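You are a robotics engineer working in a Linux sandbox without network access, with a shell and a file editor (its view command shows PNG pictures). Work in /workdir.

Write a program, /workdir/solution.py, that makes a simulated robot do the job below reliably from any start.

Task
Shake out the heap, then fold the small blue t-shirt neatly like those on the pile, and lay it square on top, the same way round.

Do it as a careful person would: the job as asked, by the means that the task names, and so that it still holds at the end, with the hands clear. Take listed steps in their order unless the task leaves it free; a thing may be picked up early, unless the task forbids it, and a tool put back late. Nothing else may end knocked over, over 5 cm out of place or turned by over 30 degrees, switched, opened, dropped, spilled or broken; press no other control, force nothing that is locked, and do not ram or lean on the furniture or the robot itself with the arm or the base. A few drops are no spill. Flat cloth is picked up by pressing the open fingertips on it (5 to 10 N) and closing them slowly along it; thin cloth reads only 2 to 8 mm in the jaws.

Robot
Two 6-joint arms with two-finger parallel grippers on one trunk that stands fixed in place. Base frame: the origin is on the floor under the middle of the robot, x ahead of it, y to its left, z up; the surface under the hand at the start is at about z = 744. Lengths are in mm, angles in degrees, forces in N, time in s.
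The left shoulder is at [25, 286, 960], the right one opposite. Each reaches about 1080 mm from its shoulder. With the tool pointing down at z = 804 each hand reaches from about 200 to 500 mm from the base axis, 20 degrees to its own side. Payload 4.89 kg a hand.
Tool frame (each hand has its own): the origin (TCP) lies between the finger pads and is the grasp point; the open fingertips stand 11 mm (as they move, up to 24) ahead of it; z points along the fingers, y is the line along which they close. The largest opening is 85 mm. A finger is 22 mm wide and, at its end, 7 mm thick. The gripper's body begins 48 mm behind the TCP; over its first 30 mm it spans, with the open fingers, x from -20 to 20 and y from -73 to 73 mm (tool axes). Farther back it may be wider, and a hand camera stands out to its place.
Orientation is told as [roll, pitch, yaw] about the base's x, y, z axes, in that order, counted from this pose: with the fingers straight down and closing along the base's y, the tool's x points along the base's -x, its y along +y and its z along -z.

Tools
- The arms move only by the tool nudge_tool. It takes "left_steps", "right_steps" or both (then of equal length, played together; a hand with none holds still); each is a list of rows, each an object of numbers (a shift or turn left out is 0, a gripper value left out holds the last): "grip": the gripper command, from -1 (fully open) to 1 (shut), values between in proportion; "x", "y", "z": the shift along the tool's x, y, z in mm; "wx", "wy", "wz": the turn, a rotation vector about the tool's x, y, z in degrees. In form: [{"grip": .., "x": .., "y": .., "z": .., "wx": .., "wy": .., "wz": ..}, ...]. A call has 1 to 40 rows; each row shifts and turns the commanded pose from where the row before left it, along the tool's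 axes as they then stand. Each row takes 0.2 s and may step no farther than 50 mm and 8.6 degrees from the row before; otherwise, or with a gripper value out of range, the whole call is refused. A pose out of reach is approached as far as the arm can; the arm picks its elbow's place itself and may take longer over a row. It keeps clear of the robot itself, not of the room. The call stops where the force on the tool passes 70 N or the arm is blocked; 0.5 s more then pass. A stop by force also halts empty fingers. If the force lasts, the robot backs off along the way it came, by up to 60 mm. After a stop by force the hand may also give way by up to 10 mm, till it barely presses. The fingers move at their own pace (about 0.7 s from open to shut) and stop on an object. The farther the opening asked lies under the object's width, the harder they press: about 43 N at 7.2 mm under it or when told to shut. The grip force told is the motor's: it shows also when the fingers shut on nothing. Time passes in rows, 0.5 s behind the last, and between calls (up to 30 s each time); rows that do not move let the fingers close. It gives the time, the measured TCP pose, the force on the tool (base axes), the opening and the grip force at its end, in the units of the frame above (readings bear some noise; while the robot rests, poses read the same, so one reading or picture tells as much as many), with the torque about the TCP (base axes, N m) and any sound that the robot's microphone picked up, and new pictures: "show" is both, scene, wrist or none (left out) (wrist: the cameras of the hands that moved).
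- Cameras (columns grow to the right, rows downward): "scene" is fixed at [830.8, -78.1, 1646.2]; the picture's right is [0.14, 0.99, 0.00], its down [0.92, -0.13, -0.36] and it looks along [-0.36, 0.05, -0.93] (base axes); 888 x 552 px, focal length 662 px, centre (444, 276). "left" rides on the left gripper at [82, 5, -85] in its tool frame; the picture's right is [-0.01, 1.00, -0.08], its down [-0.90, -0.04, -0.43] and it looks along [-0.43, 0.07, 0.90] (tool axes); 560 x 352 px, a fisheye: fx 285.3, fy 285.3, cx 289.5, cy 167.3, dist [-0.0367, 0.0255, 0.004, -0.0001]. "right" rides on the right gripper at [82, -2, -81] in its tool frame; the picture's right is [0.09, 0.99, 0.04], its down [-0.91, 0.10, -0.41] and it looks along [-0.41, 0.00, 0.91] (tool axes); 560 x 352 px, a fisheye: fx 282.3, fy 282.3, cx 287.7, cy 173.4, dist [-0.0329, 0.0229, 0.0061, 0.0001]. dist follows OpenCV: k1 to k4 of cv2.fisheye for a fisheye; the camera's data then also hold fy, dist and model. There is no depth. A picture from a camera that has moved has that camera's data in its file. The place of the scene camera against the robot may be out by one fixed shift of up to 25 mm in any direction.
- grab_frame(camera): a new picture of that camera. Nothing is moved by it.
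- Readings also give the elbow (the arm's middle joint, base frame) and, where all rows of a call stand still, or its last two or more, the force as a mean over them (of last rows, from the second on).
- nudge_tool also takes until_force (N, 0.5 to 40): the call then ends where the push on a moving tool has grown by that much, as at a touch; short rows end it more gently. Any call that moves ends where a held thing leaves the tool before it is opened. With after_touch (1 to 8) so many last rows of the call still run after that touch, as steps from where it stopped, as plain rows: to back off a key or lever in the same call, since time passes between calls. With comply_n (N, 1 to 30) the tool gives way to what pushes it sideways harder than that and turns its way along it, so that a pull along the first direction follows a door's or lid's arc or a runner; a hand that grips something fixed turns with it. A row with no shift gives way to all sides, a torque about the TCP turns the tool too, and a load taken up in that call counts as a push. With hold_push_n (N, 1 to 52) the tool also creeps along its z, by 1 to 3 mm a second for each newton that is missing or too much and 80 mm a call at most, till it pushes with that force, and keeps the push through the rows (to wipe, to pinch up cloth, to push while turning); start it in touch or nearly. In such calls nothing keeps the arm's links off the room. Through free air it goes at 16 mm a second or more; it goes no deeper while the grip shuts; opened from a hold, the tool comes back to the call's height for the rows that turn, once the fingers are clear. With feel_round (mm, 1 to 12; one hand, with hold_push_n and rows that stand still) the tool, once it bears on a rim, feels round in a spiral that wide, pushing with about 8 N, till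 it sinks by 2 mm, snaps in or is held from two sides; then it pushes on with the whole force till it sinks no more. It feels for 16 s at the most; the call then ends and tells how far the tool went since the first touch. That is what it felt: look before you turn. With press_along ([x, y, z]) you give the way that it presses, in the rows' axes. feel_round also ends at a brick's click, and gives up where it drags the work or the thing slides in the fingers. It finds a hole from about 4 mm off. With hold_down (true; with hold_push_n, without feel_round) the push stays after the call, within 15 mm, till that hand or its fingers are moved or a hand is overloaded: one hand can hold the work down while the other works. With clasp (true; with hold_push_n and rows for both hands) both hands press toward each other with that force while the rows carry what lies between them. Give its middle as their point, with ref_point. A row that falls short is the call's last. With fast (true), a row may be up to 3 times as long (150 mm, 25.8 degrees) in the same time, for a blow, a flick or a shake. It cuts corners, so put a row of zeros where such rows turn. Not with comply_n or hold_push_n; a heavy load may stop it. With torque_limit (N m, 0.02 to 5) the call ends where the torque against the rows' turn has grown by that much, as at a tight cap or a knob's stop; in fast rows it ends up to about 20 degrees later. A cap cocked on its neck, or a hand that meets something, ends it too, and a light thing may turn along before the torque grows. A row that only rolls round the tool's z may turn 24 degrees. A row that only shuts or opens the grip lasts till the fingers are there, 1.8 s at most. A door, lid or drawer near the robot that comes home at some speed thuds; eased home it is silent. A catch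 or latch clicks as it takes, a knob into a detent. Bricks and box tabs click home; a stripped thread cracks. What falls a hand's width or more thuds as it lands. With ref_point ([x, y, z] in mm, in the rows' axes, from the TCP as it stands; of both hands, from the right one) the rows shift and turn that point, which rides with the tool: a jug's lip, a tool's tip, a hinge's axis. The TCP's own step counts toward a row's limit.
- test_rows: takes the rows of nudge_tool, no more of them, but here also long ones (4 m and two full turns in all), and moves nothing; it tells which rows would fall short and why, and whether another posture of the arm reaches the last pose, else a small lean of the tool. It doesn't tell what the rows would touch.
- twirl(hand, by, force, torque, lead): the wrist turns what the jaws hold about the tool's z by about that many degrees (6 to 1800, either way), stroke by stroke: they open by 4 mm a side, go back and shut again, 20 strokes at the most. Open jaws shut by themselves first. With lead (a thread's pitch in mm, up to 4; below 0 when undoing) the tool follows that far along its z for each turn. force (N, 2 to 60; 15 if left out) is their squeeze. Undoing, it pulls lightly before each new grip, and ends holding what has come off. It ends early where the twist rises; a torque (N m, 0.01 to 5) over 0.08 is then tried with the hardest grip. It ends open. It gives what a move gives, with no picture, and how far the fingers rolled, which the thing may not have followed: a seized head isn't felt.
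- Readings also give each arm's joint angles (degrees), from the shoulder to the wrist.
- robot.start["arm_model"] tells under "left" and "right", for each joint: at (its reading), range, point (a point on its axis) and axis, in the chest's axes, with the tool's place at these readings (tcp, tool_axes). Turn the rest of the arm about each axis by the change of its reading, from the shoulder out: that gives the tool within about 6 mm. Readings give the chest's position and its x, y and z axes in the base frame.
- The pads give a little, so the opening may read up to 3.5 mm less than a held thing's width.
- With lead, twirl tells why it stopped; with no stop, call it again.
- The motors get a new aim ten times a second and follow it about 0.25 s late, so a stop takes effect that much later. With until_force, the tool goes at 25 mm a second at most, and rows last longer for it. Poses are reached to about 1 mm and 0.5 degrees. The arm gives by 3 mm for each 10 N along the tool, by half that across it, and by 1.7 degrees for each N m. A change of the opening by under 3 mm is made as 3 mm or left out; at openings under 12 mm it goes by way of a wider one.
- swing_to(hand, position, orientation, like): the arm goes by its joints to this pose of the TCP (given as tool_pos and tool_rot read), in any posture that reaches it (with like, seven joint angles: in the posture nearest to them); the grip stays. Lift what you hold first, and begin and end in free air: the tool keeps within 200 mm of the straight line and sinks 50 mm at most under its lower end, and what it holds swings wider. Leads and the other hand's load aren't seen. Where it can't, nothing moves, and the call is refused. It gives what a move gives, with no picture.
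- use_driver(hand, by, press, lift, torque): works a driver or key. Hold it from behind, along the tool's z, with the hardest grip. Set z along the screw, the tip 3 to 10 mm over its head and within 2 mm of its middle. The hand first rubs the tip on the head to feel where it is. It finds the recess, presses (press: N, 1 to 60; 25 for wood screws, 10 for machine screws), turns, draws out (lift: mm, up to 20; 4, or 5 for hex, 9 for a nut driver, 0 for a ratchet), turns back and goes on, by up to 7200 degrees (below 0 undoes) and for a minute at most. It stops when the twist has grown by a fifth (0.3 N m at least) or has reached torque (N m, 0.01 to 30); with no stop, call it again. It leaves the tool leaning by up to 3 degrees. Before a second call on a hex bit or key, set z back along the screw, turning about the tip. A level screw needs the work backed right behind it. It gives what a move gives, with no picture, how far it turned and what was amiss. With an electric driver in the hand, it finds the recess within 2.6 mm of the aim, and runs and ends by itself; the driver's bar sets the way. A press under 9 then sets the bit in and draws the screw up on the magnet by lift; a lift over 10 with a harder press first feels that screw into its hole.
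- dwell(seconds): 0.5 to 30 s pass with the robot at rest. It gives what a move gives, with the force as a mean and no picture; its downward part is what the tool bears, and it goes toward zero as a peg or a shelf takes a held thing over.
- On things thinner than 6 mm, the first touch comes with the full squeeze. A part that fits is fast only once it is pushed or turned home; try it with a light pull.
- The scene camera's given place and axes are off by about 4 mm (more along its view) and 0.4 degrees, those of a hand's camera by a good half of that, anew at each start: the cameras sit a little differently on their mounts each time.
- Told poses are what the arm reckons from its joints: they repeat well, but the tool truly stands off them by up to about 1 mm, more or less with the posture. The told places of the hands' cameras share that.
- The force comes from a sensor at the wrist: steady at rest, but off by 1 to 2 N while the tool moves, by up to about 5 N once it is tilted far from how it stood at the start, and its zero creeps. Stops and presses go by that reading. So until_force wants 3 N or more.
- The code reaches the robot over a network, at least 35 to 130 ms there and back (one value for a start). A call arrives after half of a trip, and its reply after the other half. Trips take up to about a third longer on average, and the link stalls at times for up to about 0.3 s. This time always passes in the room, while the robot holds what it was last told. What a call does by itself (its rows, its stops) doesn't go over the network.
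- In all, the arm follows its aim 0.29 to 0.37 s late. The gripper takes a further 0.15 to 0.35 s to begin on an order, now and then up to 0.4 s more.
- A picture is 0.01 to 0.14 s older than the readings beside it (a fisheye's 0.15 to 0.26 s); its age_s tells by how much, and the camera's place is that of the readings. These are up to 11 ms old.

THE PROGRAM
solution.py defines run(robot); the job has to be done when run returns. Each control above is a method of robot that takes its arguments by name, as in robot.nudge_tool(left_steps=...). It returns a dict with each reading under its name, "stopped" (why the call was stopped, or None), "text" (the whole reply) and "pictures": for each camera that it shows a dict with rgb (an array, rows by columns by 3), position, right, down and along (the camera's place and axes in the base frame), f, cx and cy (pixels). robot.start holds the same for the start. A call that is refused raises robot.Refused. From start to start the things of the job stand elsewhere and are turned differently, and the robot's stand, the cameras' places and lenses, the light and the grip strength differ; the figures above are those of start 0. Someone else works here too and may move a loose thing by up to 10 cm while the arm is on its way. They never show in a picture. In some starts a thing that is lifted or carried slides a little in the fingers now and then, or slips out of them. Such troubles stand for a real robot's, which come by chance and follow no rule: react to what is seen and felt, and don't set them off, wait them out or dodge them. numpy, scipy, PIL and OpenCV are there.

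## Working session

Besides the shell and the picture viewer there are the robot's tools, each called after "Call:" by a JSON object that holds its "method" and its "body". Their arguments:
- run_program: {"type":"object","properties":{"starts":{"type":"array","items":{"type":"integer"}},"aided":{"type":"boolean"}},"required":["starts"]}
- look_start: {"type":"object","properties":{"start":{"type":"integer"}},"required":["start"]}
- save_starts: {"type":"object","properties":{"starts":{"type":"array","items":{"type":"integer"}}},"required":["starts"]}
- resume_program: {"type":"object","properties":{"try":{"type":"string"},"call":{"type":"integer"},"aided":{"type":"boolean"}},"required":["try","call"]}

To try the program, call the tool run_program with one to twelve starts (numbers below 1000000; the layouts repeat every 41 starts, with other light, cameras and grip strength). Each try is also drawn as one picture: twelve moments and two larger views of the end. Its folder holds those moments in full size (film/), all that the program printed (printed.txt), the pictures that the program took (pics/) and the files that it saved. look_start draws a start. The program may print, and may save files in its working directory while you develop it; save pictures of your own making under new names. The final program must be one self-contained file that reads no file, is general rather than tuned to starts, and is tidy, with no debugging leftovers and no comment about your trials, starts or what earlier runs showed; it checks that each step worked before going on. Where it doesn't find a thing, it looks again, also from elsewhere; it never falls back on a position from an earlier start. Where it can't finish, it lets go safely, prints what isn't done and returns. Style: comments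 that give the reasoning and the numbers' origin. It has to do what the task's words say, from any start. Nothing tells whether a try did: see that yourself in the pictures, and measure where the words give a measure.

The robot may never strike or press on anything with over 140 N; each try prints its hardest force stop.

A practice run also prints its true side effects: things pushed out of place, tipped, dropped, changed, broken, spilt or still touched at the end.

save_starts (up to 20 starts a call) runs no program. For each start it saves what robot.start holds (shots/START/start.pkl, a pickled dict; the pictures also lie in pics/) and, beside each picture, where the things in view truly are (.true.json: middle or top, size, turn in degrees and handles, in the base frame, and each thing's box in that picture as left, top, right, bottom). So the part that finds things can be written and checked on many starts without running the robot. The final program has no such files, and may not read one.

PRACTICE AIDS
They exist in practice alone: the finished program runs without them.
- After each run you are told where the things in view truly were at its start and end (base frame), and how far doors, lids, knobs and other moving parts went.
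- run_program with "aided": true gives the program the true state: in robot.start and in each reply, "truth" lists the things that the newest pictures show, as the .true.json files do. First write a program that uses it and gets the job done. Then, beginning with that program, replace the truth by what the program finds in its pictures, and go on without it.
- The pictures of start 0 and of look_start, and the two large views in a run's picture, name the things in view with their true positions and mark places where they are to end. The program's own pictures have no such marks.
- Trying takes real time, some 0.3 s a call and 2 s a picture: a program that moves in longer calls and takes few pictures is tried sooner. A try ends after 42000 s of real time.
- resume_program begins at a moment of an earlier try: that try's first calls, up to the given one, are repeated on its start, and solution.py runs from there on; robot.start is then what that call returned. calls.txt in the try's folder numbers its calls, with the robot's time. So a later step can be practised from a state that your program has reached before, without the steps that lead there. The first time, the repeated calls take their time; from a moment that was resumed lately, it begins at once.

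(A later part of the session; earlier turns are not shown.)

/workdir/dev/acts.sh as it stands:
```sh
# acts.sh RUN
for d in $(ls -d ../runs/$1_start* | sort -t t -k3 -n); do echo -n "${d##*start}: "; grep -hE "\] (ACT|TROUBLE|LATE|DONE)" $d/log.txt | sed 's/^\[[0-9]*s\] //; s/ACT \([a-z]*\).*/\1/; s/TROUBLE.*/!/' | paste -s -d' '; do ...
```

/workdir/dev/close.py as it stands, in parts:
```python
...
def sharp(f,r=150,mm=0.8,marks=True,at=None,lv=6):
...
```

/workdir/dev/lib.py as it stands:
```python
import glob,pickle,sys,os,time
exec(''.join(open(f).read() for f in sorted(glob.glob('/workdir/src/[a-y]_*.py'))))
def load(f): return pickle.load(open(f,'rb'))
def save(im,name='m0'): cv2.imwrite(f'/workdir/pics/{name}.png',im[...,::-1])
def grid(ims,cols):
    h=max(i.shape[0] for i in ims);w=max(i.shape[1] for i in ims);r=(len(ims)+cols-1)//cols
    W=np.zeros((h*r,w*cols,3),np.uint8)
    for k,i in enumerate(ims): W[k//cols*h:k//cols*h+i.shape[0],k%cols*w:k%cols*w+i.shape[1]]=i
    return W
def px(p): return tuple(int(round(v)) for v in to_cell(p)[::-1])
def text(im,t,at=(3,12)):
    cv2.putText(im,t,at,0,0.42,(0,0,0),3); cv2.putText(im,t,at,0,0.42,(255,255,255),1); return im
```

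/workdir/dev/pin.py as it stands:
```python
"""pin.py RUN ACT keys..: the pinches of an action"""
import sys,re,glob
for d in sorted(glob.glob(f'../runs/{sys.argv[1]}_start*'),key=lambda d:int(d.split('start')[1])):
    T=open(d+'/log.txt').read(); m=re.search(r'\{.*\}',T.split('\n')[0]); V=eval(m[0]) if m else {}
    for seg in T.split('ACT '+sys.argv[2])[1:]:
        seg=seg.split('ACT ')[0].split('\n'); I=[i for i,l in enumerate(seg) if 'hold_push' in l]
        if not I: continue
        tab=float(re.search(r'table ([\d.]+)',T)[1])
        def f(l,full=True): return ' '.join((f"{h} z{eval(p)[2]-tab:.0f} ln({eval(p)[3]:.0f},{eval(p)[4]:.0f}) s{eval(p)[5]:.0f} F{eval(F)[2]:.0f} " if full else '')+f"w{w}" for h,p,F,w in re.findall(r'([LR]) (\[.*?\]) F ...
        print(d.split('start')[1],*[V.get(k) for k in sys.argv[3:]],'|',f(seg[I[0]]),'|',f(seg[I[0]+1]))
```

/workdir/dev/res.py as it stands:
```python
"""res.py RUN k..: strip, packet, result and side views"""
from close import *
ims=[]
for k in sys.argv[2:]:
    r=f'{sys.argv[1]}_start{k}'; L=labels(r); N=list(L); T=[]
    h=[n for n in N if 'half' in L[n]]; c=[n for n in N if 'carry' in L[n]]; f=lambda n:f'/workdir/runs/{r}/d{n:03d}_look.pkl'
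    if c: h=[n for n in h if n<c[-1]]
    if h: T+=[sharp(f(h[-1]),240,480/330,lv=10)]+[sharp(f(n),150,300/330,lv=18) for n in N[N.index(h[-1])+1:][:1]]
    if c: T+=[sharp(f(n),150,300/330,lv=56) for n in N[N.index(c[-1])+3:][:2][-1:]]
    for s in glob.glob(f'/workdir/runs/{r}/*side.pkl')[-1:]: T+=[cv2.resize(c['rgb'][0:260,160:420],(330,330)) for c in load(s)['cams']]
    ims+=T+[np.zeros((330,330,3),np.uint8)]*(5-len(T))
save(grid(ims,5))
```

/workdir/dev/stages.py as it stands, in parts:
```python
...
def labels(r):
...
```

Call:
{"method": "run_program", "body": {"starts": [41,42,43,44,45,46,47,48,49,50,51,52], "aided": true}}

```text
start 41: the program ran to its end; ended at 438 s after 245 calls; force stops 0; side effects: none; picture: runs/012_start41/film.png
truly, at the start (base frame, mm): small blue t-shirt middle [744.0, 37.0, 779.0], its own corners (two of the hem, then the upper outer ends) [[754.0, 80.0, 746.0], [770.0, 29.0, 746.0], [745.0, -79.0, 745.0], [689.0, 81.0, 745.0]], the middle of its top edge [741.0, 7.0, 801.0], 18% lying open; folded small t-shirt middle [420.0, -51.0, 774.0]; folded small t-shirt middle [412.0, -49.0, 754.0]; guest towel middle [453.0, -498.0, 963.0], its own corners [[451.0, -349.0, 856.0], [432.0, -636.0, 860.0], [454.0, -634.0, 861.0], [472.0, -357.0, 866.0]], 7% lying open
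truly, at the end (base frame, mm): small blue t-shirt middle [427.0, -56.0, 797.0], its own corners (two of the hem, then the upper outer ends) [[507.0, -124.0, 802.0], [482.0, -156.0, 798.0], [430.0, -96.0, 797.0], [480.0, -12.0, 792.0]], the middle of its top edge [484.0, -131.0, 799.0], 30% lying open; folded small t-shirt middle [420.0, -50.0, 774.0]; folded small t-shirt middle [411.0, -49.0, 754.0]; wash cloth middle [638.0, -411.0, 775.0], its own corners [[642.0, -313.0, 712.0], [613.0, -501.0, 718.0], [651.0, -501.0, 722.0], [651.0, -313.0, 728.0]], 12% lying open
The shirt lies folded on the pile.

start 42: the program ran to its end; ended at 419 s after 218 calls; force stops 0; side effects: none; picture: runs/012_start42/film.png
truly, at the start (base frame, mm): small blue t-shirt middle [713.0, 82.0, 774.0], its own corners (two of the hem, then the upper outer ends) [[785.0, 93.0, 746.0], [751.0, 104.0, 746.0], [665.0, 23.0, 745.0], [791.0, 13.0, 745.0]], the middle of its top edge [709.0, 59.0, 746.0], 22% lying open; guest towel middle [483.0, -454.0, 963.0], its own corners [[472.0, -306.0, 855.0], [471.0, -594.0, 860.0], [492.0, -591.0, 861.0], [493.0, -312.0, 866.0]], 7% lying open; folded small t-shirt middle [374.0, 0.0, 774.0]; folded small t-shirt middle [369.0, -6.0, 754.0]
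truly, at the end (base frame, mm): small blue t-shirt middle [540.0, 417.0, 752.0], its own corners (two of the hem, then the upper outer ends) [[733.0, 242.0, 759.0], [776.0, 503.0, 760.0], [456.0, 593.0, 749.0], [393.0, 230.0, 762.0]], the middle of its top edge [382.0, 461.0, 766.0], 85% lying open; folded small t-shirt middle [374.0, 0.0, 774.0]; folded small t-shirt middle [369.0, -6.0, 754.0]
Trying anew: the first fold is uneven (collar 126).

start 43: the program ran to its end; ended at 450 s after 231 calls; force stops 0; side effects: none; picture: runs/012_start43/film.png
truly, at the start (base frame, mm): small blue t-shirt middle [730.0, -72.0, 761.0], its own corners (two of the hem, then the upper outer ends) [[680.0, -75.0, 734.0], [729.0, -108.0, 734.0], [774.0, -150.0, 750.0], [740.0, 20.0, 734.0]], the middle of its top edge [811.0, -161.0, 742.0], 22% lying open; guest towel middle [439.0, -517.0, 952.0], its own corners [[442.0, -369.0, 844.0], [414.0, -655.0, 849.0], [435.0, -654.0, 849.0], [462.0, -377.0, 855.0]], 7% lying open; hand towel middle [692.0, -587.0, 932.0], its own corners [[705.0, -446.0, 804.0], [670.0, -723.0, 810.0], [681.0, -718.0, 810.0], [712.0, -452.0, 815.0]], 6% lying open; wash cloth middle [626.0, -436.0, 764.0], its own corners [[634.0, -339.0, 700.0], [599.0, -526.0, 706.0], [636.0, -527.0, 711.0], [642.0, -339.0, 717.0]], 12% lying open; face flannel middle [765.0, -680.0, 1226.0], its own corners [[775.0, -556.0, 1158.0], [735.0, -800.0, 1161.0], [763.0, -800.0, 1165.0], [786.0, -558.0, 1167.0]], 11% lying open; folded small t-shirt middle [414.0, -56.0, 763.0]
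truly, at the end (base frame, mm): small blue t-shirt middle [422.0, -59.0, 785.0], its own corners (two of the hem, then the upper outer ends) [[546.0, -60.0, 773.0], [537.0, -102.0, 779.0], [427.0, -83.0, 781.0], [440.0, -88.0, 787.0]], the middle of its top edge [507.0, -77.0, 790.0], 26% lying open; folded small t-shirt middle [414.0, -56.0, 762.0]; folded small t-shirt middle [407.0, -61.0, 742.0]; wash cloth middle [626.0, -436.0, 764.0], its own corners [[634.0, -339.0, 700.0], [599.0, -526.0, 706.0], [636.0, -527.0, 711.0], [642.0, -339.0, 717.0]], 12% lying open
The shirt lies folded on the pile.

start 44: the program ran to its end; ended at 403 s after 215 calls; force stops 0; side effects: none; picture: runs/012_start44/film.png
truly, at the start (base frame, mm): small blue t-shirt middle [768.0, 41.0, 777.0], its own corners (two of the hem, then the upper outer ends) [[847.0, 43.0, 747.0], [775.0, 37.0, 747.0], [722.0, 141.0, 747.0], [820.0, -37.0, 747.0]], the middle of its top edge [685.0, 67.0, 750.0], 20% lying open; folded small t-shirt middle [381.0, -41.0, 775.0]; folded small t-shirt middle [375.0, -47.0, 755.0]; guest towel middle [502.0, -482.0, 965.0], its own corners [[495.0, -334.0, 857.0], [487.0, -621.0, 861.0], [509.0, -619.0, 862.0], [516.0, -340.0, 867.0]], 7% lying open
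truly, at the end (base frame, mm): small blue t-shirt middle [583.0, 385.0, 757.0], its own corners (two of the hem, then the upper outer ends) [[514.0, 239.0, 747.0], [680.0, 216.0, 753.0], [605.0, 427.0, 746.0], [405.0, 391.0, 750.0]], the middle of its top edge [530.0, 482.0, 753.0], 55% lying open; folded small t-shirt middle [381.0, -41.0, 775.0]; folded small t-shirt middle [375.0, -47.0, 755.0]
Trying anew: the second fold is uneven (width -25).

start 45: the program ran to its end; ended at 436 s after 215 calls; force stops 0; side effects: none; picture: runs/012_start45/film.png
truly, at the start (base frame, mm): small blue t-shirt middle [739.0, 133.0, 775.0], its own corners (two of the hem, then the upper outer ends) [[661.0, 126.0, 745.0], [732.0, 137.0, 745.0], [791.0, 36.0, 744.0], [683.0, 208.0, 744.0]], the middle of its top edge [824.0, 113.0, 748.0], 21% lying open; folded small t-shirt middle [432.0, 24.0, 773.0]; folded small t-shirt middle [430.0, 16.0, 753.0]; guest towel middle [501.0, -424.0, 962.0], its own corners [[484.0, -277.0, 854.0], [495.0, -564.0, 859.0], [516.0, -560.0, 860.0], [506.0, -282.0, 865.0]], 7% lying open; wash cloth middle [676.0, -319.0, 774.0], its own corners [[671.0, -222.0, 711.0], [661.0, -412.0, 717.0], [698.0, -408.0, 721.0], [679.0, -221.0, 727.0]], 12% lying open
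truly, at the end (base frame, mm): small blue t-shirt middle [525.0, 376.0, 754.0], its own corners (two of the hem, then the upper outer ends) [[709.0, 235.0, 745.0], [405.0, 185.0, 758.0], [359.0, 381.0, 744.0], [706.0, 448.0, 744.0]], the middle of its top edge [502.0, 433.0, 745.0], 61% lying open; folded small t-shirt middle [432.0, 24.0, 773.0]

start 46: the program ran to its end; ended at 427 s after 225 calls; force stops 0; side effects: none; picture: runs/012_start46/film.png
truly, at the start (base frame, mm): small blue t-shirt middle [782.0, 85.0, 775.0], its own corners (two of the hem, then the upper outer ends) [[734.0, 104.0, 747.0], [738.0, 80.0, 751.0], [831.0, 8.0, 745.0], [694.0, 74.0, 745.0]], the middle of its top edge [813.0, 87.0, 746.0], 18% lying open; folded small t-shirt middle [445.0, -3.0, 774.0]; folded small t-shirt middle [440.0, -9.0, 754.0]; guest towel middle [575.0, -459.0, 963.0], its own corners [[550.0, -313.0, 856.0], [577.0, -599.0, 860.0], [598.0, -594.0, 861.0], [572.0, -317.0, 866.0]], 7% lying open
truly, at the end (base frame, mm): small blue t-shirt middle [453.0, -2.0, 796.0], its own corners (two of the hem, then the upper outer ends) [[574.0, 6.0, 776.0], [576.0, -9.0, 790.0], [445.0, -51.0, 804.0], [445.0, 26.0, 795.0]], the middle of its top edge [545.0, 1.0, 799.0], 29% lying open; folded small t-shirt middle [443.0, -4.0, 774.0]; folded small t-shirt middle [439.0, -10.0, 754.0]; wash cloth middle [744.0, -344.0, 775.0], its own corners [[733.0, -247.0, 712.0], [734.0, -438.0, 718.0], [771.0, -432.0, 722.0], [742.0, -246.0, 728.0]], 12% lying open
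The shirt lies folded on the pile.

start 47: the program ran to its end; ended at 370 s after 215 calls; force stops 0; side effects: none; picture: runs/012_start47/film.png
truly, at the start (base frame, mm): small blue t-shirt middle [748.0, 151.0, 771.0], its own corners (two of the hem, then the upper outer ends) [[670.0, 142.0, 741.0], [741.0, 155.0, 741.0], [804.0, 57.0, 741.0], [688.0, 225.0, 741.0]], the middle of its top edge [833.0, 135.0, 745.0], 21% lying open; folded small t-shirt middle [410.0, 42.0, 770.0]; folded small t-shirt middle [409.0, 34.0, 749.0]; guest towel middle [533.0, -415.0, 959.0], its own corners [[510.0, -269.0, 851.0], [532.0, -555.0, 856.0], [553.0, -550.0, 856.0], [531.0, -273.0, 861.0]], 7% lying open
truly, at the end (base frame, mm): small blue t-shirt middle [411.0, 51.0, 792.0], its own corners (two of the hem, then the upper outer ends) [[486.0, 152.0, 790.0], [554.0, 72.0, 780.0], [447.0, 57.0, 793.0], [433.0, 36.0, 806.0]], the middle of its top edge [470.0, 99.0, 795.0], 30% lying open; folded small t-shirt middle [408.0, 42.0, 768.0]; folded small t-shirt middle [408.0, 34.0, 749.0]; wash cloth middle [703.0, -303.0, 771.0], its own corners [[694.0, -206.0, 707.0], [691.0, -396.0, 713.0], [729.0, -391.0, 717.0], [702.0, -204.0, 723.0]], 12% lying open
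The shirt lies folded on the pile.

start 48: the program ran to its end; ended at 346 s after 193 calls; force stops 0; side effects: none; picture: runs/012_start48/film.png
truly, at the start (base frame, mm): small blue t-shirt middle [796.0, 142.0, 774.0], its own corners (two of the hem, then the upper outer ends) [[873.0, 156.0, 744.0], [803.0, 139.0, 744.0], [735.0, 234.0, 744.0], [859.0, 72.0, 744.0]], the middle of its top edge [710.0, 154.0, 748.0], 20% lying open; folded small t-shirt middle [453.0, 37.0, 773.0]; guest towel middle [614.0, -416.0, 962.0], its own corners [[583.0, -271.0, 854.0], [621.0, -556.0, 859.0], [641.0, -550.0, 859.0], [605.0, -274.0, 864.0]], 7% lying open; folded small t-shirt middle [446.0, 32.0, 753.0]
truly, at the end (base frame, mm): small blue t-shirt middle [456.0, 37.0, 797.0], its own corners (two of the hem, then the upper outer ends) [[580.0, 35.0, 793.0], [577.0, -11.0, 785.0], [476.0, 52.0, 799.0], [487.0, -13.0, 810.0]], the middle of its top edge [538.0, 35.0, 799.0], 27% lying open; folded small t-shirt middle [451.0, 38.0, 772.0]; folded small t-shirt middle [446.0, 32.0, 752.0]; wash cloth middle [779.0, -295.0, 774.0], its own corners [[764.0, -198.0, 710.0], [772.0, -388.0, 716.0], [809.0, -382.0, 720.0], [772.0, -197.0, 727.0]], 12% lying open
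The shirt lies folded on the pile.

start 49: the program ran to its end; ended at 350 s after 194 calls; force stops 0; side effects: none; picture: runs/012_start49/film.png
truly, at the start (base frame, mm): small blue t-shirt middle [735.0, 168.0, 773.0], its own corners (two of the hem, then the upper outer ends) [[801.0, 134.0, 739.0], [786.0, 168.0, 739.0], [735.0, 258.0, 739.0], [813.0, 170.0, 739.0]], the middle of its top edge [685.0, 207.0, 764.0], 17% lying open; guest towel middle [547.0, -389.0, 957.0], its own corners [[521.0, -242.0, 849.0], [549.0, -529.0, 853.0], [570.0, -523.0, 854.0], [543.0, -246.0, 859.0]], 7% lying open; folded small t-shirt middle [417.0, 64.0, 767.0]; folded small t-shirt middle [411.0, 59.0, 747.0]
truly, at the end (base frame, mm): small blue t-shirt middle [425.0, 64.0, 788.0], its own corners (two of the hem, then the upper outer ends) [[544.0, 76.0, 784.0], [549.0, 23.0, 776.0], [462.0, 47.0, 792.0], [470.0, 45.0, 797.0]], the middle of its top edge [505.0, 56.0, 790.0], 29% lying open; folded small t-shirt middle [414.0, 64.0, 767.0]; folded small t-shirt middle [411.0, 58.0, 747.0]; wash cloth middle [716.0, -273.0, 769.0], its own corners [[704.0, -176.0, 705.0], [706.0, -366.0, 711.0], [743.0, -361.0, 715.0], [713.0, -175.0, 721.0]], 12% lying open
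The shirt lies folded on the pile.

start 50: the program ran to its end; ended at 414 s after 207 calls; force stops 0; side effects: none; picture: runs/012_start50/film.png
truly, at the start (base frame, mm): small blue t-shirt middle [780.0, 129.0, 780.0], its own corners (two of the hem, then the upper outer ends) [[773.0, 85.0, 747.0], [753.0, 135.0, 747.0], [769.0, 244.0, 746.0], [838.0, 90.0, 746.0]], the middle of its top edge [780.0, 159.0, 802.0], 19% lying open; guest towel middle [535.0, -403.0, 964.0], its own corners [[521.0, -255.0, 857.0], [527.0, -542.0, 861.0], [548.0, -539.0, 862.0], [542.0, -260.0, 867.0]], 7% lying open; folded small t-shirt middle [488.0, 42.0, 775.0]; folded small t-shirt middle [480.0, 39.0, 755.0]
truly, at the end (base frame, mm): small blue t-shirt middle [520.0, 409.0, 755.0], its own corners (two of the hem, then the upper outer ends) [[414.0, 210.0, 757.0], [698.0, 248.0, 754.0], [687.0, 511.0, 746.0], [320.0, 463.0, 751.0]], the middle of its top edge [525.0, 414.0, 747.0], 67% lying open
Trying anew: stopped in row 4 (right hand): the held thing left the tool; the commanded pose is now the measured one.
Trying anew: the cloth is not in the jaws.

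start 51: the program ran to its end; ended at 443 s after 233 calls; force stops 0; side effects: none; picture: runs/012_start51/film.png
truly, at the start (base frame, mm): small blue t-shirt middle [757.0, 111.0, 777.0], its own corners (two of the hem, then the upper outer ends) [[764.0, 155.0, 744.0], [784.0, 105.0, 744.0], [769.0, -5.0, 743.0], [699.0, 149.0, 743.0]], the middle of its top edge [758.0, 81.0, 799.0], 18% lying open; folded small t-shirt middle [538.0, -1.0, 772.0]; folded small t-shirt middle [530.0, 1.0, 752.0]; guest towel middle [516.0, -448.0, 961.0], its own corners [[501.0, -300.0, 854.0], [508.0, -588.0, 858.0], [530.0, -584.0, 859.0], [522.0, -306.0, 864.0]], 7% lying open
truly, at the end (base frame, mm): small blue t-shirt middle [586.0, 464.0, 748.0], its own corners (two of the hem, then the upper outer ends) [[650.0, 647.0, 762.0], [576.0, 532.0, 748.0], [703.0, 251.0, 745.0], [348.0, 495.0, 746.0]], the middle of its top edge [514.0, 299.0, 744.0], 68% lying open
Trying anew: the second fold is uneven (taper 31).

start 52: the program ran to its end; ended at 385 s after 212 calls; force stops 0; side effects: none; picture: runs/012_start52/film.png
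truly, at the start (base frame, mm): small blue t-shirt middle [756.0, 8.0, 775.0], its own corners (two of the hem, then the upper outer ends) [[664.0, 63.0, 748.0], [803.0, -45.0, 747.0], [859.0, -98.0, 756.0], [745.0, 117.0, 747.0]], the middle of its top edge [856.0, -33.0, 748.0], 23% lying open; guest towel middle [458.0, -475.0, 965.0], its own corners [[452.0, -326.0, 857.0], [441.0, -614.0, 862.0], [462.0, -611.0, 863.0], [473.0, -333.0, 868.0]], 7% lying open; hand towel middle [715.0, -529.0, 945.0], its own corners [[720.0, -389.0, 817.0], [701.0, -667.0, 823.0], [711.0, -661.0, 823.0], [726.0, -394.0, 828.0]], 6% lying open; wash cloth middle [640.0, -383.0, 777.0], its own corners [[642.0, -285.0, 714.0], [618.0, -474.0, 719.0], [656.0, -473.0, 724.0], [651.0, -285.0, 730.0]], 12% lying open; folded small t-shirt middle [386.0, -32.0, 776.0]
truly, at the end (base frame, mm): small blue t-shirt middle [391.0, -36.0, 799.0], its own corners (two of the hem, then the upper outer ends) [[508.0, 4.0, 802.0], [499.0, -105.0, 797.0], [391.0, -60.0, 798.0], [360.0, 46.0, 794.0]], the middle of its top edge [481.0, -45.0, 797.0], 29% lying open; folded small t-shirt middle [386.0, -31.0, 775.0]; folded small t-shirt middle [381.0, -37.0, 756.0]; wash cloth middle [640.0, -383.0, 777.0], its own corners [[642.0, -285.0, 714.0], [618.0, -474.0, 719.0], [656.0, -473.0, 724.0], [651.0, -285.0, 730.0]], 12% lying open
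The shirt lies folded on the pile.
```

```bash
cd /workdir/dev; export OMP_NUM_THREADS=1; python3 res.py 012 41 43 46 47 48 49 52; sh acts.sh 012; for k in 41 43 46 47 48 49 52; do echo "== $k $(head -1 ../runs/012_start$k/log.txt | grep -oE "'(slant|tilt|drag)': [0-9]+" | paste -s)"; grep -hE "TR (packet|over|result)|CHECK the (folded|shirt)" ../runs/012_start$k/log.txt | grep -v print= | sed 's/^\[[0-9]*s\] //; s/ box.*//' | cut -c1-200; done
```

```text
41: draw rough rough swap hem swap hem first second half carry DONE 437.7
42: draw rough swap hem first ! draw rough rough swap hem LATE
43: draw rough rough rough swap hem first second half carry DONE 449.9
44: draw rough swap hem first second ! draw rough rough rough LATE
45: draw rough rough rough draw rough rough swap hem swap LATE
46: draw draw rough rough swap hem first second half carry DONE 427.1
47: draw rough rough swap hem first second half carry DONE 370.1
48: draw rough swap hem first second half carry DONE 346.1
49: draw rough swap hem first second half carry DONE 349.9
50: draw rough ! draw rough swap hem ! draw rough rough swap LATE
51: draw rough rough swap hem swap hem first second ! draw rough LATE
52: draw rough rough swap hem first second half carry DONE 384.9
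== 41 'slant': 90	'tilt': 10	'drag': 10
CHECK the folded shirt is not neat length=-6 width=19 taper=-13 bulge=11 fill=94 aside=-8 collar=0
TR packet top 54 own [[84, 13, 17], [103, -19, 20], [-12, -26, 12], [-19, 61, 9]] neck,c [[93, -1, 21], [-7, -2, 16]]
TR over top 287 own [[6, 21, 85], [15, -13, 71], [9, -25, 140], [2, 65, 192]] neck,c [[24, 5, 98], [11, -1, 187]]
CHECK the shirt is not square on the pile height=29 overhang=37! offset=9
TR result top 81 own [[114, 26, 58], [126, -13, 54], [47, -20, 53], [8, 70, 48]] neck,c [[107, 3, 55], [12, 1, 53]]
== 43 'slant': 0	'tilt': 25	'drag': 10
CHECK the folded shirt is not neat length=-5 width=-16 taper=4 bulge=2 fill=100 aside=-4 collar=10
TR packet top 40 own [[105, 18, 13], [107, -17, 14], [-12, -19, 9], [4, -27, 14]] neck,c [[83, -7, 21], [-9, -2, 14]]
TR over top 282 own [[17, 17, 51], [-1, -8, 54], [3, -26, 178], [19, -29, 169]] neck,c [[43, -3, 104], [15, -3, 183]]
CHECK the shirt is not square on the pile height=29 overhang=22 offset=11
TR result top 76 own [[132, 23, 40], [132, -20, 46], [21, -25, 48], [34, -27, 54]] neck,c [[98, -2, 57], [11, -3, 52]]
== 46 'slant': 90	'tilt': 10	'drag': 10
CHECK the folded shirt is not neat length=-5 width=11 taper=-39! bulge=8 fill=95 aside=-7 collar=15
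TR packet top 54 own [[109, 3, 13], [101, -9, 24], [-26, -49, 18], [-64, 21, 10]] neck,c [[79, -11, 33], [-12, -4, 17]]
TR over top 285 own [[7, 3, 59], [11, -11, 59], [27, -56, 192], [10, 21, 206]] neck,c [[46, -2, 109], [17, -4, 190]]
CHECK the shirt is not square on the pile height=38 overhang=33! offset=18
TR result top 82 own [[133, 8, 32], [135, -7, 46], [4, -50, 60], [3, 27, 51]] neck,c [[104, 2, 55], [12, -1, 52]]
== 47 'slant': 45	'tilt': 25	'drag': 25
CHECK the folded shirt is not neat length=-1 width=-5 taper=-12 bulge=3 fill=96 aside=5 collar=24!
TR packet top 46 own [[103, 14, 19], [99, -28, 20], [-17, 15, 16], [-21, -13, 29]] neck,c [[66, -10, 30], [-12, -2, 16]]
TR over top 289 own [[15, 37, 60], [-2, -49, 33], [1, -7, 148], [18, -21, 178]] neck,c [[33, 12, 115], [7, 3, 182]]
CHECK the shirt is not square on the pile height=21 overhang=29! offset=10
TR result top 75 own [[126, 48, 50], [140, -56, 40], [42, -10, 53], [19, -20, 66]] neck,c [[84, 13, 55], [8, 5, 52]]
== 48 'slant': 45	'tilt': 25	'drag': 25
CHECK the folded shirt is not neat length=7 width=-13 taper=-19 bulge=3 fill=99 aside=9 collar=25!
TR packet top 45 own [[110, -6, 17], [101, -26, 15], [-14, 12, 10], [10, -62, 19]] neck,c [[71, -10, 29], [-11, -4, 15]]
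TR over top 298 own [[13, 3, 67], [12, -40, 63], [3, 9, 175], [35, -53, 168]] neck,c [[43, -2, 123], [10, -5, 195]]
CHECK the shirt is not square on the pile height=34 overhang=23! offset=6
TR result top 91 own [[129, 10, 50], [131, -37, 42], [24, 15, 56], [42, -48, 67]] neck,c [[88, 5, 56], [6, -2, 54]]
== 49 'slant': 45	'tilt': 25	'drag': 25
CHECK the folded shirt is not neat length=-2 width=-4 taper=-16 bulge=5 fill=97 aside=-1 collar=10
TR packet top 39 own [[107, 5, 8], [99, -15, 19], [-7, 3, 17], [-11, -33, 13]] neck,c [[74, -7, 23], [-11, 2, 14]]
TR over top 291 own [[14, 10, 63], [16, -41, 53], [13, -21, 149], [25, -25, 146]] neck,c [[44, -13, 115], [13, -4, 187]]
CHECK the shirt is not square on the pile height=27 overhang=25! offset=7
TR result top 70 own [[128, 19, 46], [135, -34, 38], [47, -14, 54], [55, -15, 59]] neck,c [[90, -3, 52], [10, 2, 50]]
== 52 'slant': 90	'tilt': 15	'drag': 0
CHECK the folded shirt is not neat length=-4 width=16 taper=-50! bulge=8 fill=93 aside=-14 collar=12
TR packet top 48 own [[102, 28, 20], [84, -39, 10], [-52, -21, 15], [-49, 76, 10]] neck,c [[68, -3, 13], [-12, 0, 15]]
TR over top 293 own [[29, 39, 75], [10, -76, 75], [20, -34, 203], [5, 73, 227]] neck,c [[27, -19, 112], [15, -9, 196]]
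CHECK the shirt is not square on the pile height=34 overhang=34! offset=14
TR result top 82 own [[122, 39, 56], [117, -70, 51], [8, -29, 52], [-27, 76, 48]] neck,c [[97, -11, 51], [7, -5, 53]]
```

View /workdir/pics/m0.png

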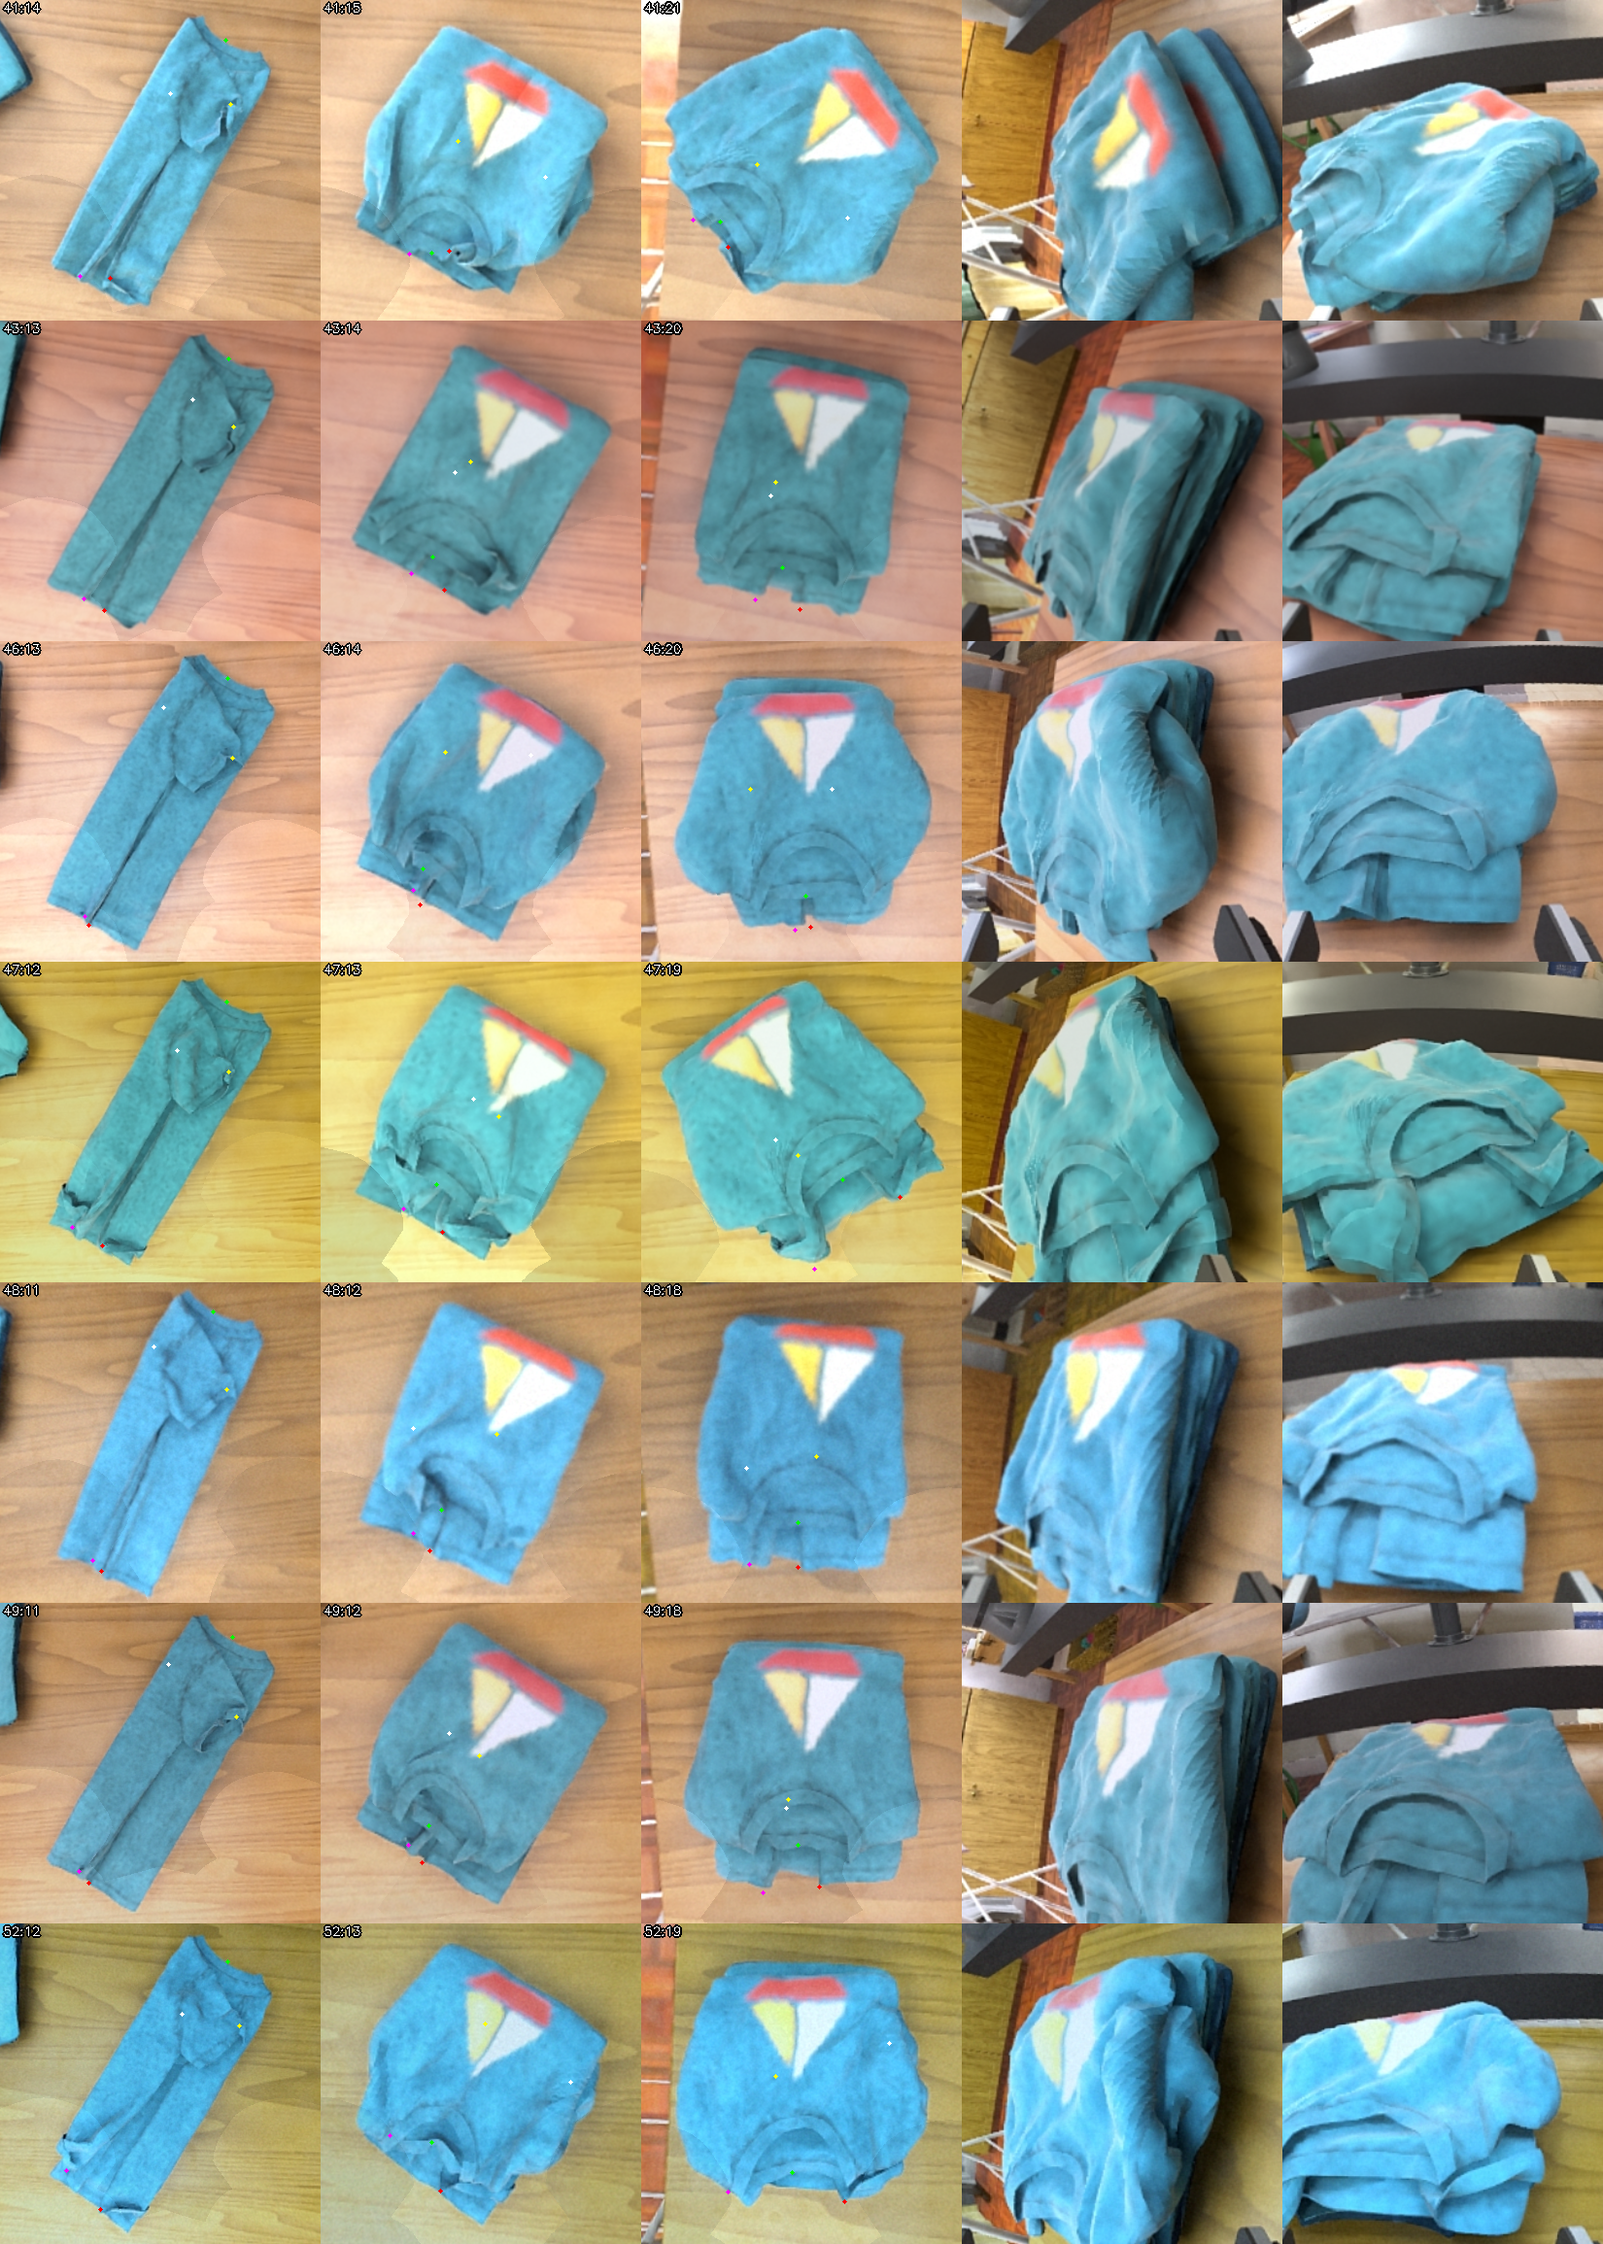

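```bash
cd /workdir/dev; export OMP_NUM_THREADS=1; cat stages.py; for k in 41 42 43 44 46 47 48 49 51 52; do echo "== $k $(grep -hE "CHECK the (first|second)" ../runs/012_start$k/log.txt | sed 's/.*uneven//' | paste -s)"; done
cat > seq.py <<'EOF'
"""seq.py RUN k..: the looks before first, second and after second"""
from close import *
ims=[]
for k in sys.argv[2:]:
    r=f'{sys.argv[1]}_start{k}'; L=labels(r); N=list(L); f=lambda n:f'/workdir/runs/{r}/d{n:03d}_look.pkl'
    for h in [n for n in N if 'first' in L[n]]:
        T=[sharp(f(n),280,560/400,lv=6) for n in N[N.index(h):][:3]]; ims+=T+[T[0]*0]*(3-len(T))
n=len(ims)//3; save(grid([ims[3*j+i] for i in range(3) for j in range(n)],n))
EOF
python3 seq.py 012 42 44 51 47 52; python3 pin.py 012 first; python3 pin.py 012 second
```

```text
from lib import *
import re
def crop(im,x0=250,x1=880,y0=130,y1=830):
    a,b=px([x0,y0]),px([x1,y1]); return np.ascontiguousarray(im[max(a[1],0):b[1],max(a[0],0):b[0]])
def around(v,c,r,scale=1.0):
    n=int(r*scale); g=np.moveaxis(np.indices((n,n)),0,-1)*(2/scale)+np.array(c[:2])-r
    return sample(v,to_cell(g)[...,::-1])
def tile(f,marks=True,r=300,scale=0.7,label=''):
    d=load(f);v=TopView(d['shots'],d.get('level',d['table']+6));im=v.rgb.copy();t=d['truth'].get('shirt')
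    if t and marks:
        for p,c in zip(t['own_corners']+[t['neck']],[(255,0,0),(255,0,255),(255,255,0),(255,255,255),(0,255,0)]): cv2.circle(im,px(p),2,c,-1)
    eye=d['shots'][0][0]['position'][:2]; C=[v.points[m] for m in v.cloths()]
    c=min([(p.min(0)+p.max(0))/2 for p in C],key=lambda c:norm(c-eye),default=eye)
    return text(around(im,c,r,scale),re.sub(r'.*start(\d+)/d0*(\d+)_.*',r'\1:\2 ',f)+label)
def labels(r):
    out={};n=None
    for l in open(f'/workdir/runs/{r}/log.txt'):
        m=re.search(r'dump (\d+) look',l)
        if m: n=int(m[1]); out[n]=''
        m=re.search(r"\] \['.*?(\w+)'\]",l) or re.search(r'ACT (\w+)',l)
        if m and n: out[n]+=m[1]+' '
        if 'TROUBLE' in l and n: out[n]+='!'
    return out
if __name__=='__main__':
    ims=[];n=int(sys.argv[2]);skip=int(sys.argv[3])
    for r in sys.argv[4:]:
        L=labels(r); T=[tile(f'/workdir/runs/{r}/d{k:03d}_look.pkl',label=L[k],scale=min(1,6.6/n)) for k in list(L)[skip:][:n]]
        ims+=T+[T[0]*0]*(n-len(T))
    save(grid(ims,n),sys.argv[1])
== 41  bend=9 collar=-12 span=96	 width=-23 length=4 taper=-3 bulge=5
== 42  bend=3 collar=126! span=72
== 43  bend=5 collar=-5 span=91	 width=-21 length=9 taper=-9 bulge=3
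== 44  bend=11 collar=-16 span=83	 width=-25! length=7 taper=4 bulge=4
== 46  bend=9 collar=-7 span=93	 width=-19 length=6 taper=7 bulge=7
== 47  bend=7 collar=-9 span=87	 width=-23 length=-4 taper=10 bulge=4
== 48  bend=4 collar=-11 span=89	 width=-21 length=13 taper=-0 bulge=2
== 49  bend=4 collar=-10 span=89	 width=-22 length=7 taper=-7 bulge=2
== 51  bend=9 collar=-11 span=87	 width=-24 length=3 taper=31! bulge=7
== 52  bend=4 collar=-6 span=95	 width=-15 length=5 taper=-1 bulge=3
41 | L z2 ln(3,-0) s-11 F6 w2.4 R z1 ln(-1,0) s-10 F8 w3.2 | L z11 ln(-11,-21) s-30 F-0 w1.9 R z10 ln(-1,4) s-30 F0 w3.2
42 | L z4 ln(5,-1) s-11 F7 w2.4 R z3 ln(-5,1) s-11 F7 w5.2 | L z10 ln(-11,-26) s-30 F-2 w2.4 R z10 ln(-2,9) s-30 F1 w3.2
43 | L z3 ln(4,-0) s-12 F6 w2.7 R z2 ln(-2,1) s-12 F7 w6.3 | L z11 ln(-10,-27) s-30 F2 w2.7 R z11 ln(-3,1) s-30 F-0 w3.1
44 | L z2 ln(4,-1) s-11 F7 w2.4 R z3 ln(-3,1) s-11 F8 w3.5 | L z11 ln(-9,-27) s-30 F0 w2.4 R z11 ln(-4,2) s-30 F-0 w3.5
46 | L z2 ln(2,-0) s-10 F7 w5.0 R z3 ln(-2,1) s170 F8 w2.6 | L z10 ln(-14,-27) s-30 F0 w4.3 R z9 ln(-2,14) s150 F2 w2.6
47 | L z3 ln(4,-0) s-8 F6 w2.4 R z3 ln(-3,1) s-8 F6 w3.2 | L z11 ln(-13,-27) s-30 F0 w1.9 R z11 ln(4,21) s-30 F0 w3.2
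48 | L z3 ln(5,-1) s-13 F7 w5.2 R z3 ln(-4,1) s167 F7 w4.7 | L z10 ln(-9,-27) s-25 F-0 w3.1 R z10 ln(2,17) s155 F0 w4.4
49 | L z3 ln(6,-1) s-10 F7 w2.7 R z3 ln(-6,1) s170 F6 w5.1 | L z11 ln(-13,-27) s-30 F1 w2.7 R z11 ln(5,23) s150 F1 w3.7
51 | L z3 ln(5,-1) s-10 F7 w3.1 R z3 ln(-4,1) s-10 F7 w3.1 | L z11 ln(-1,-25) s-15 F0 w3.1 R z10 ln(-4,9) s-15 F1 w3.1
52 | L z3 ln(4,-1) s-9 F7 w2.4 R z3 ln(-4,1) s-10 F7 w3.6 | L z11 ln(-9,-27) s-30 F1 w2.4 R z10 ln(-3,1) s-30 F-0 w3.2
41 | L z2 ln(1,-1) s-29 F7 w3.5 R z2 ln(3,-1) s-30 F6 w2.4 | L z17 ln(-8,-20) s-30 F0 w3.5 R z16 ln(10,-8) s-29 F-1 w2.4
43 | L z3 ln(3,-1) s-30 F8 w6.1 R z2 ln(4,-2) s150 F8 w3.1 | L z16 ln(-9,-22) s-30 F1 w4.0 R z16 ln(10,-12) s149 F-0 w3.1
44 | L z2 ln(0,-0) s-31 F8 w2.4 R z3 ln(1,-1) s-31 F7 w2.4 | L z17 ln(-5,-11) s-31 F-0 w2.4 R z16 ln(9,-13) s-31 F1 w2.4
46 | L z2 ln(2,-1) s-30 F8 w4.3 R z3 ln(3,-2) s150 F6 w2.3 | L z15 ln(-11,-20) s-30 F0 w4.3 R z16 ln(9,2) s150 F1 w2.3
47 | L z1 ln(-0,0) s-31 F6 w3.5 R z3 ln(2,-1) s149 F7 w2.4 | L z17 ln(-10,-18) s-31 F0 w3.2 R z17 ln(8,10) s149 F0 w2.4
48 | L z2 ln(0,-0) s-24 F6 w2.9 R z2 ln(0,0) s-24 F8 w2.3 | L z17 ln(-12,-28) s-24 F-1 w2.9 R z17 ln(6,10) s-24 F0 w2.3
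49 | L z2 ln(1,-0) s-30 F8 w6.1 R z2 ln(1,-0) s-30 F6 w2.7 | L z18 ln(-14,-24) s-30 F1 w3.1 R z18 ln(6,15) s-30 F1 w2.7
51 | L z3 ln(0,0) s-14 F6 w4.0 R z2 ln(0,0) s-15 F7 w2.9 | L z16 ln(-7,-29) s-15 F0 w4.0 R z15 ln(5,-0) s-15 F0 w2.9
52 | L z2 ln(1,-1) s-30 F7 w2.4 R z2 ln(2,-1) s150 F7 w2.8 | L z17 ln(-4,-16) s-30 F0 w2.4 R z17 ln(16,-12) s150 F1 w2.4
```

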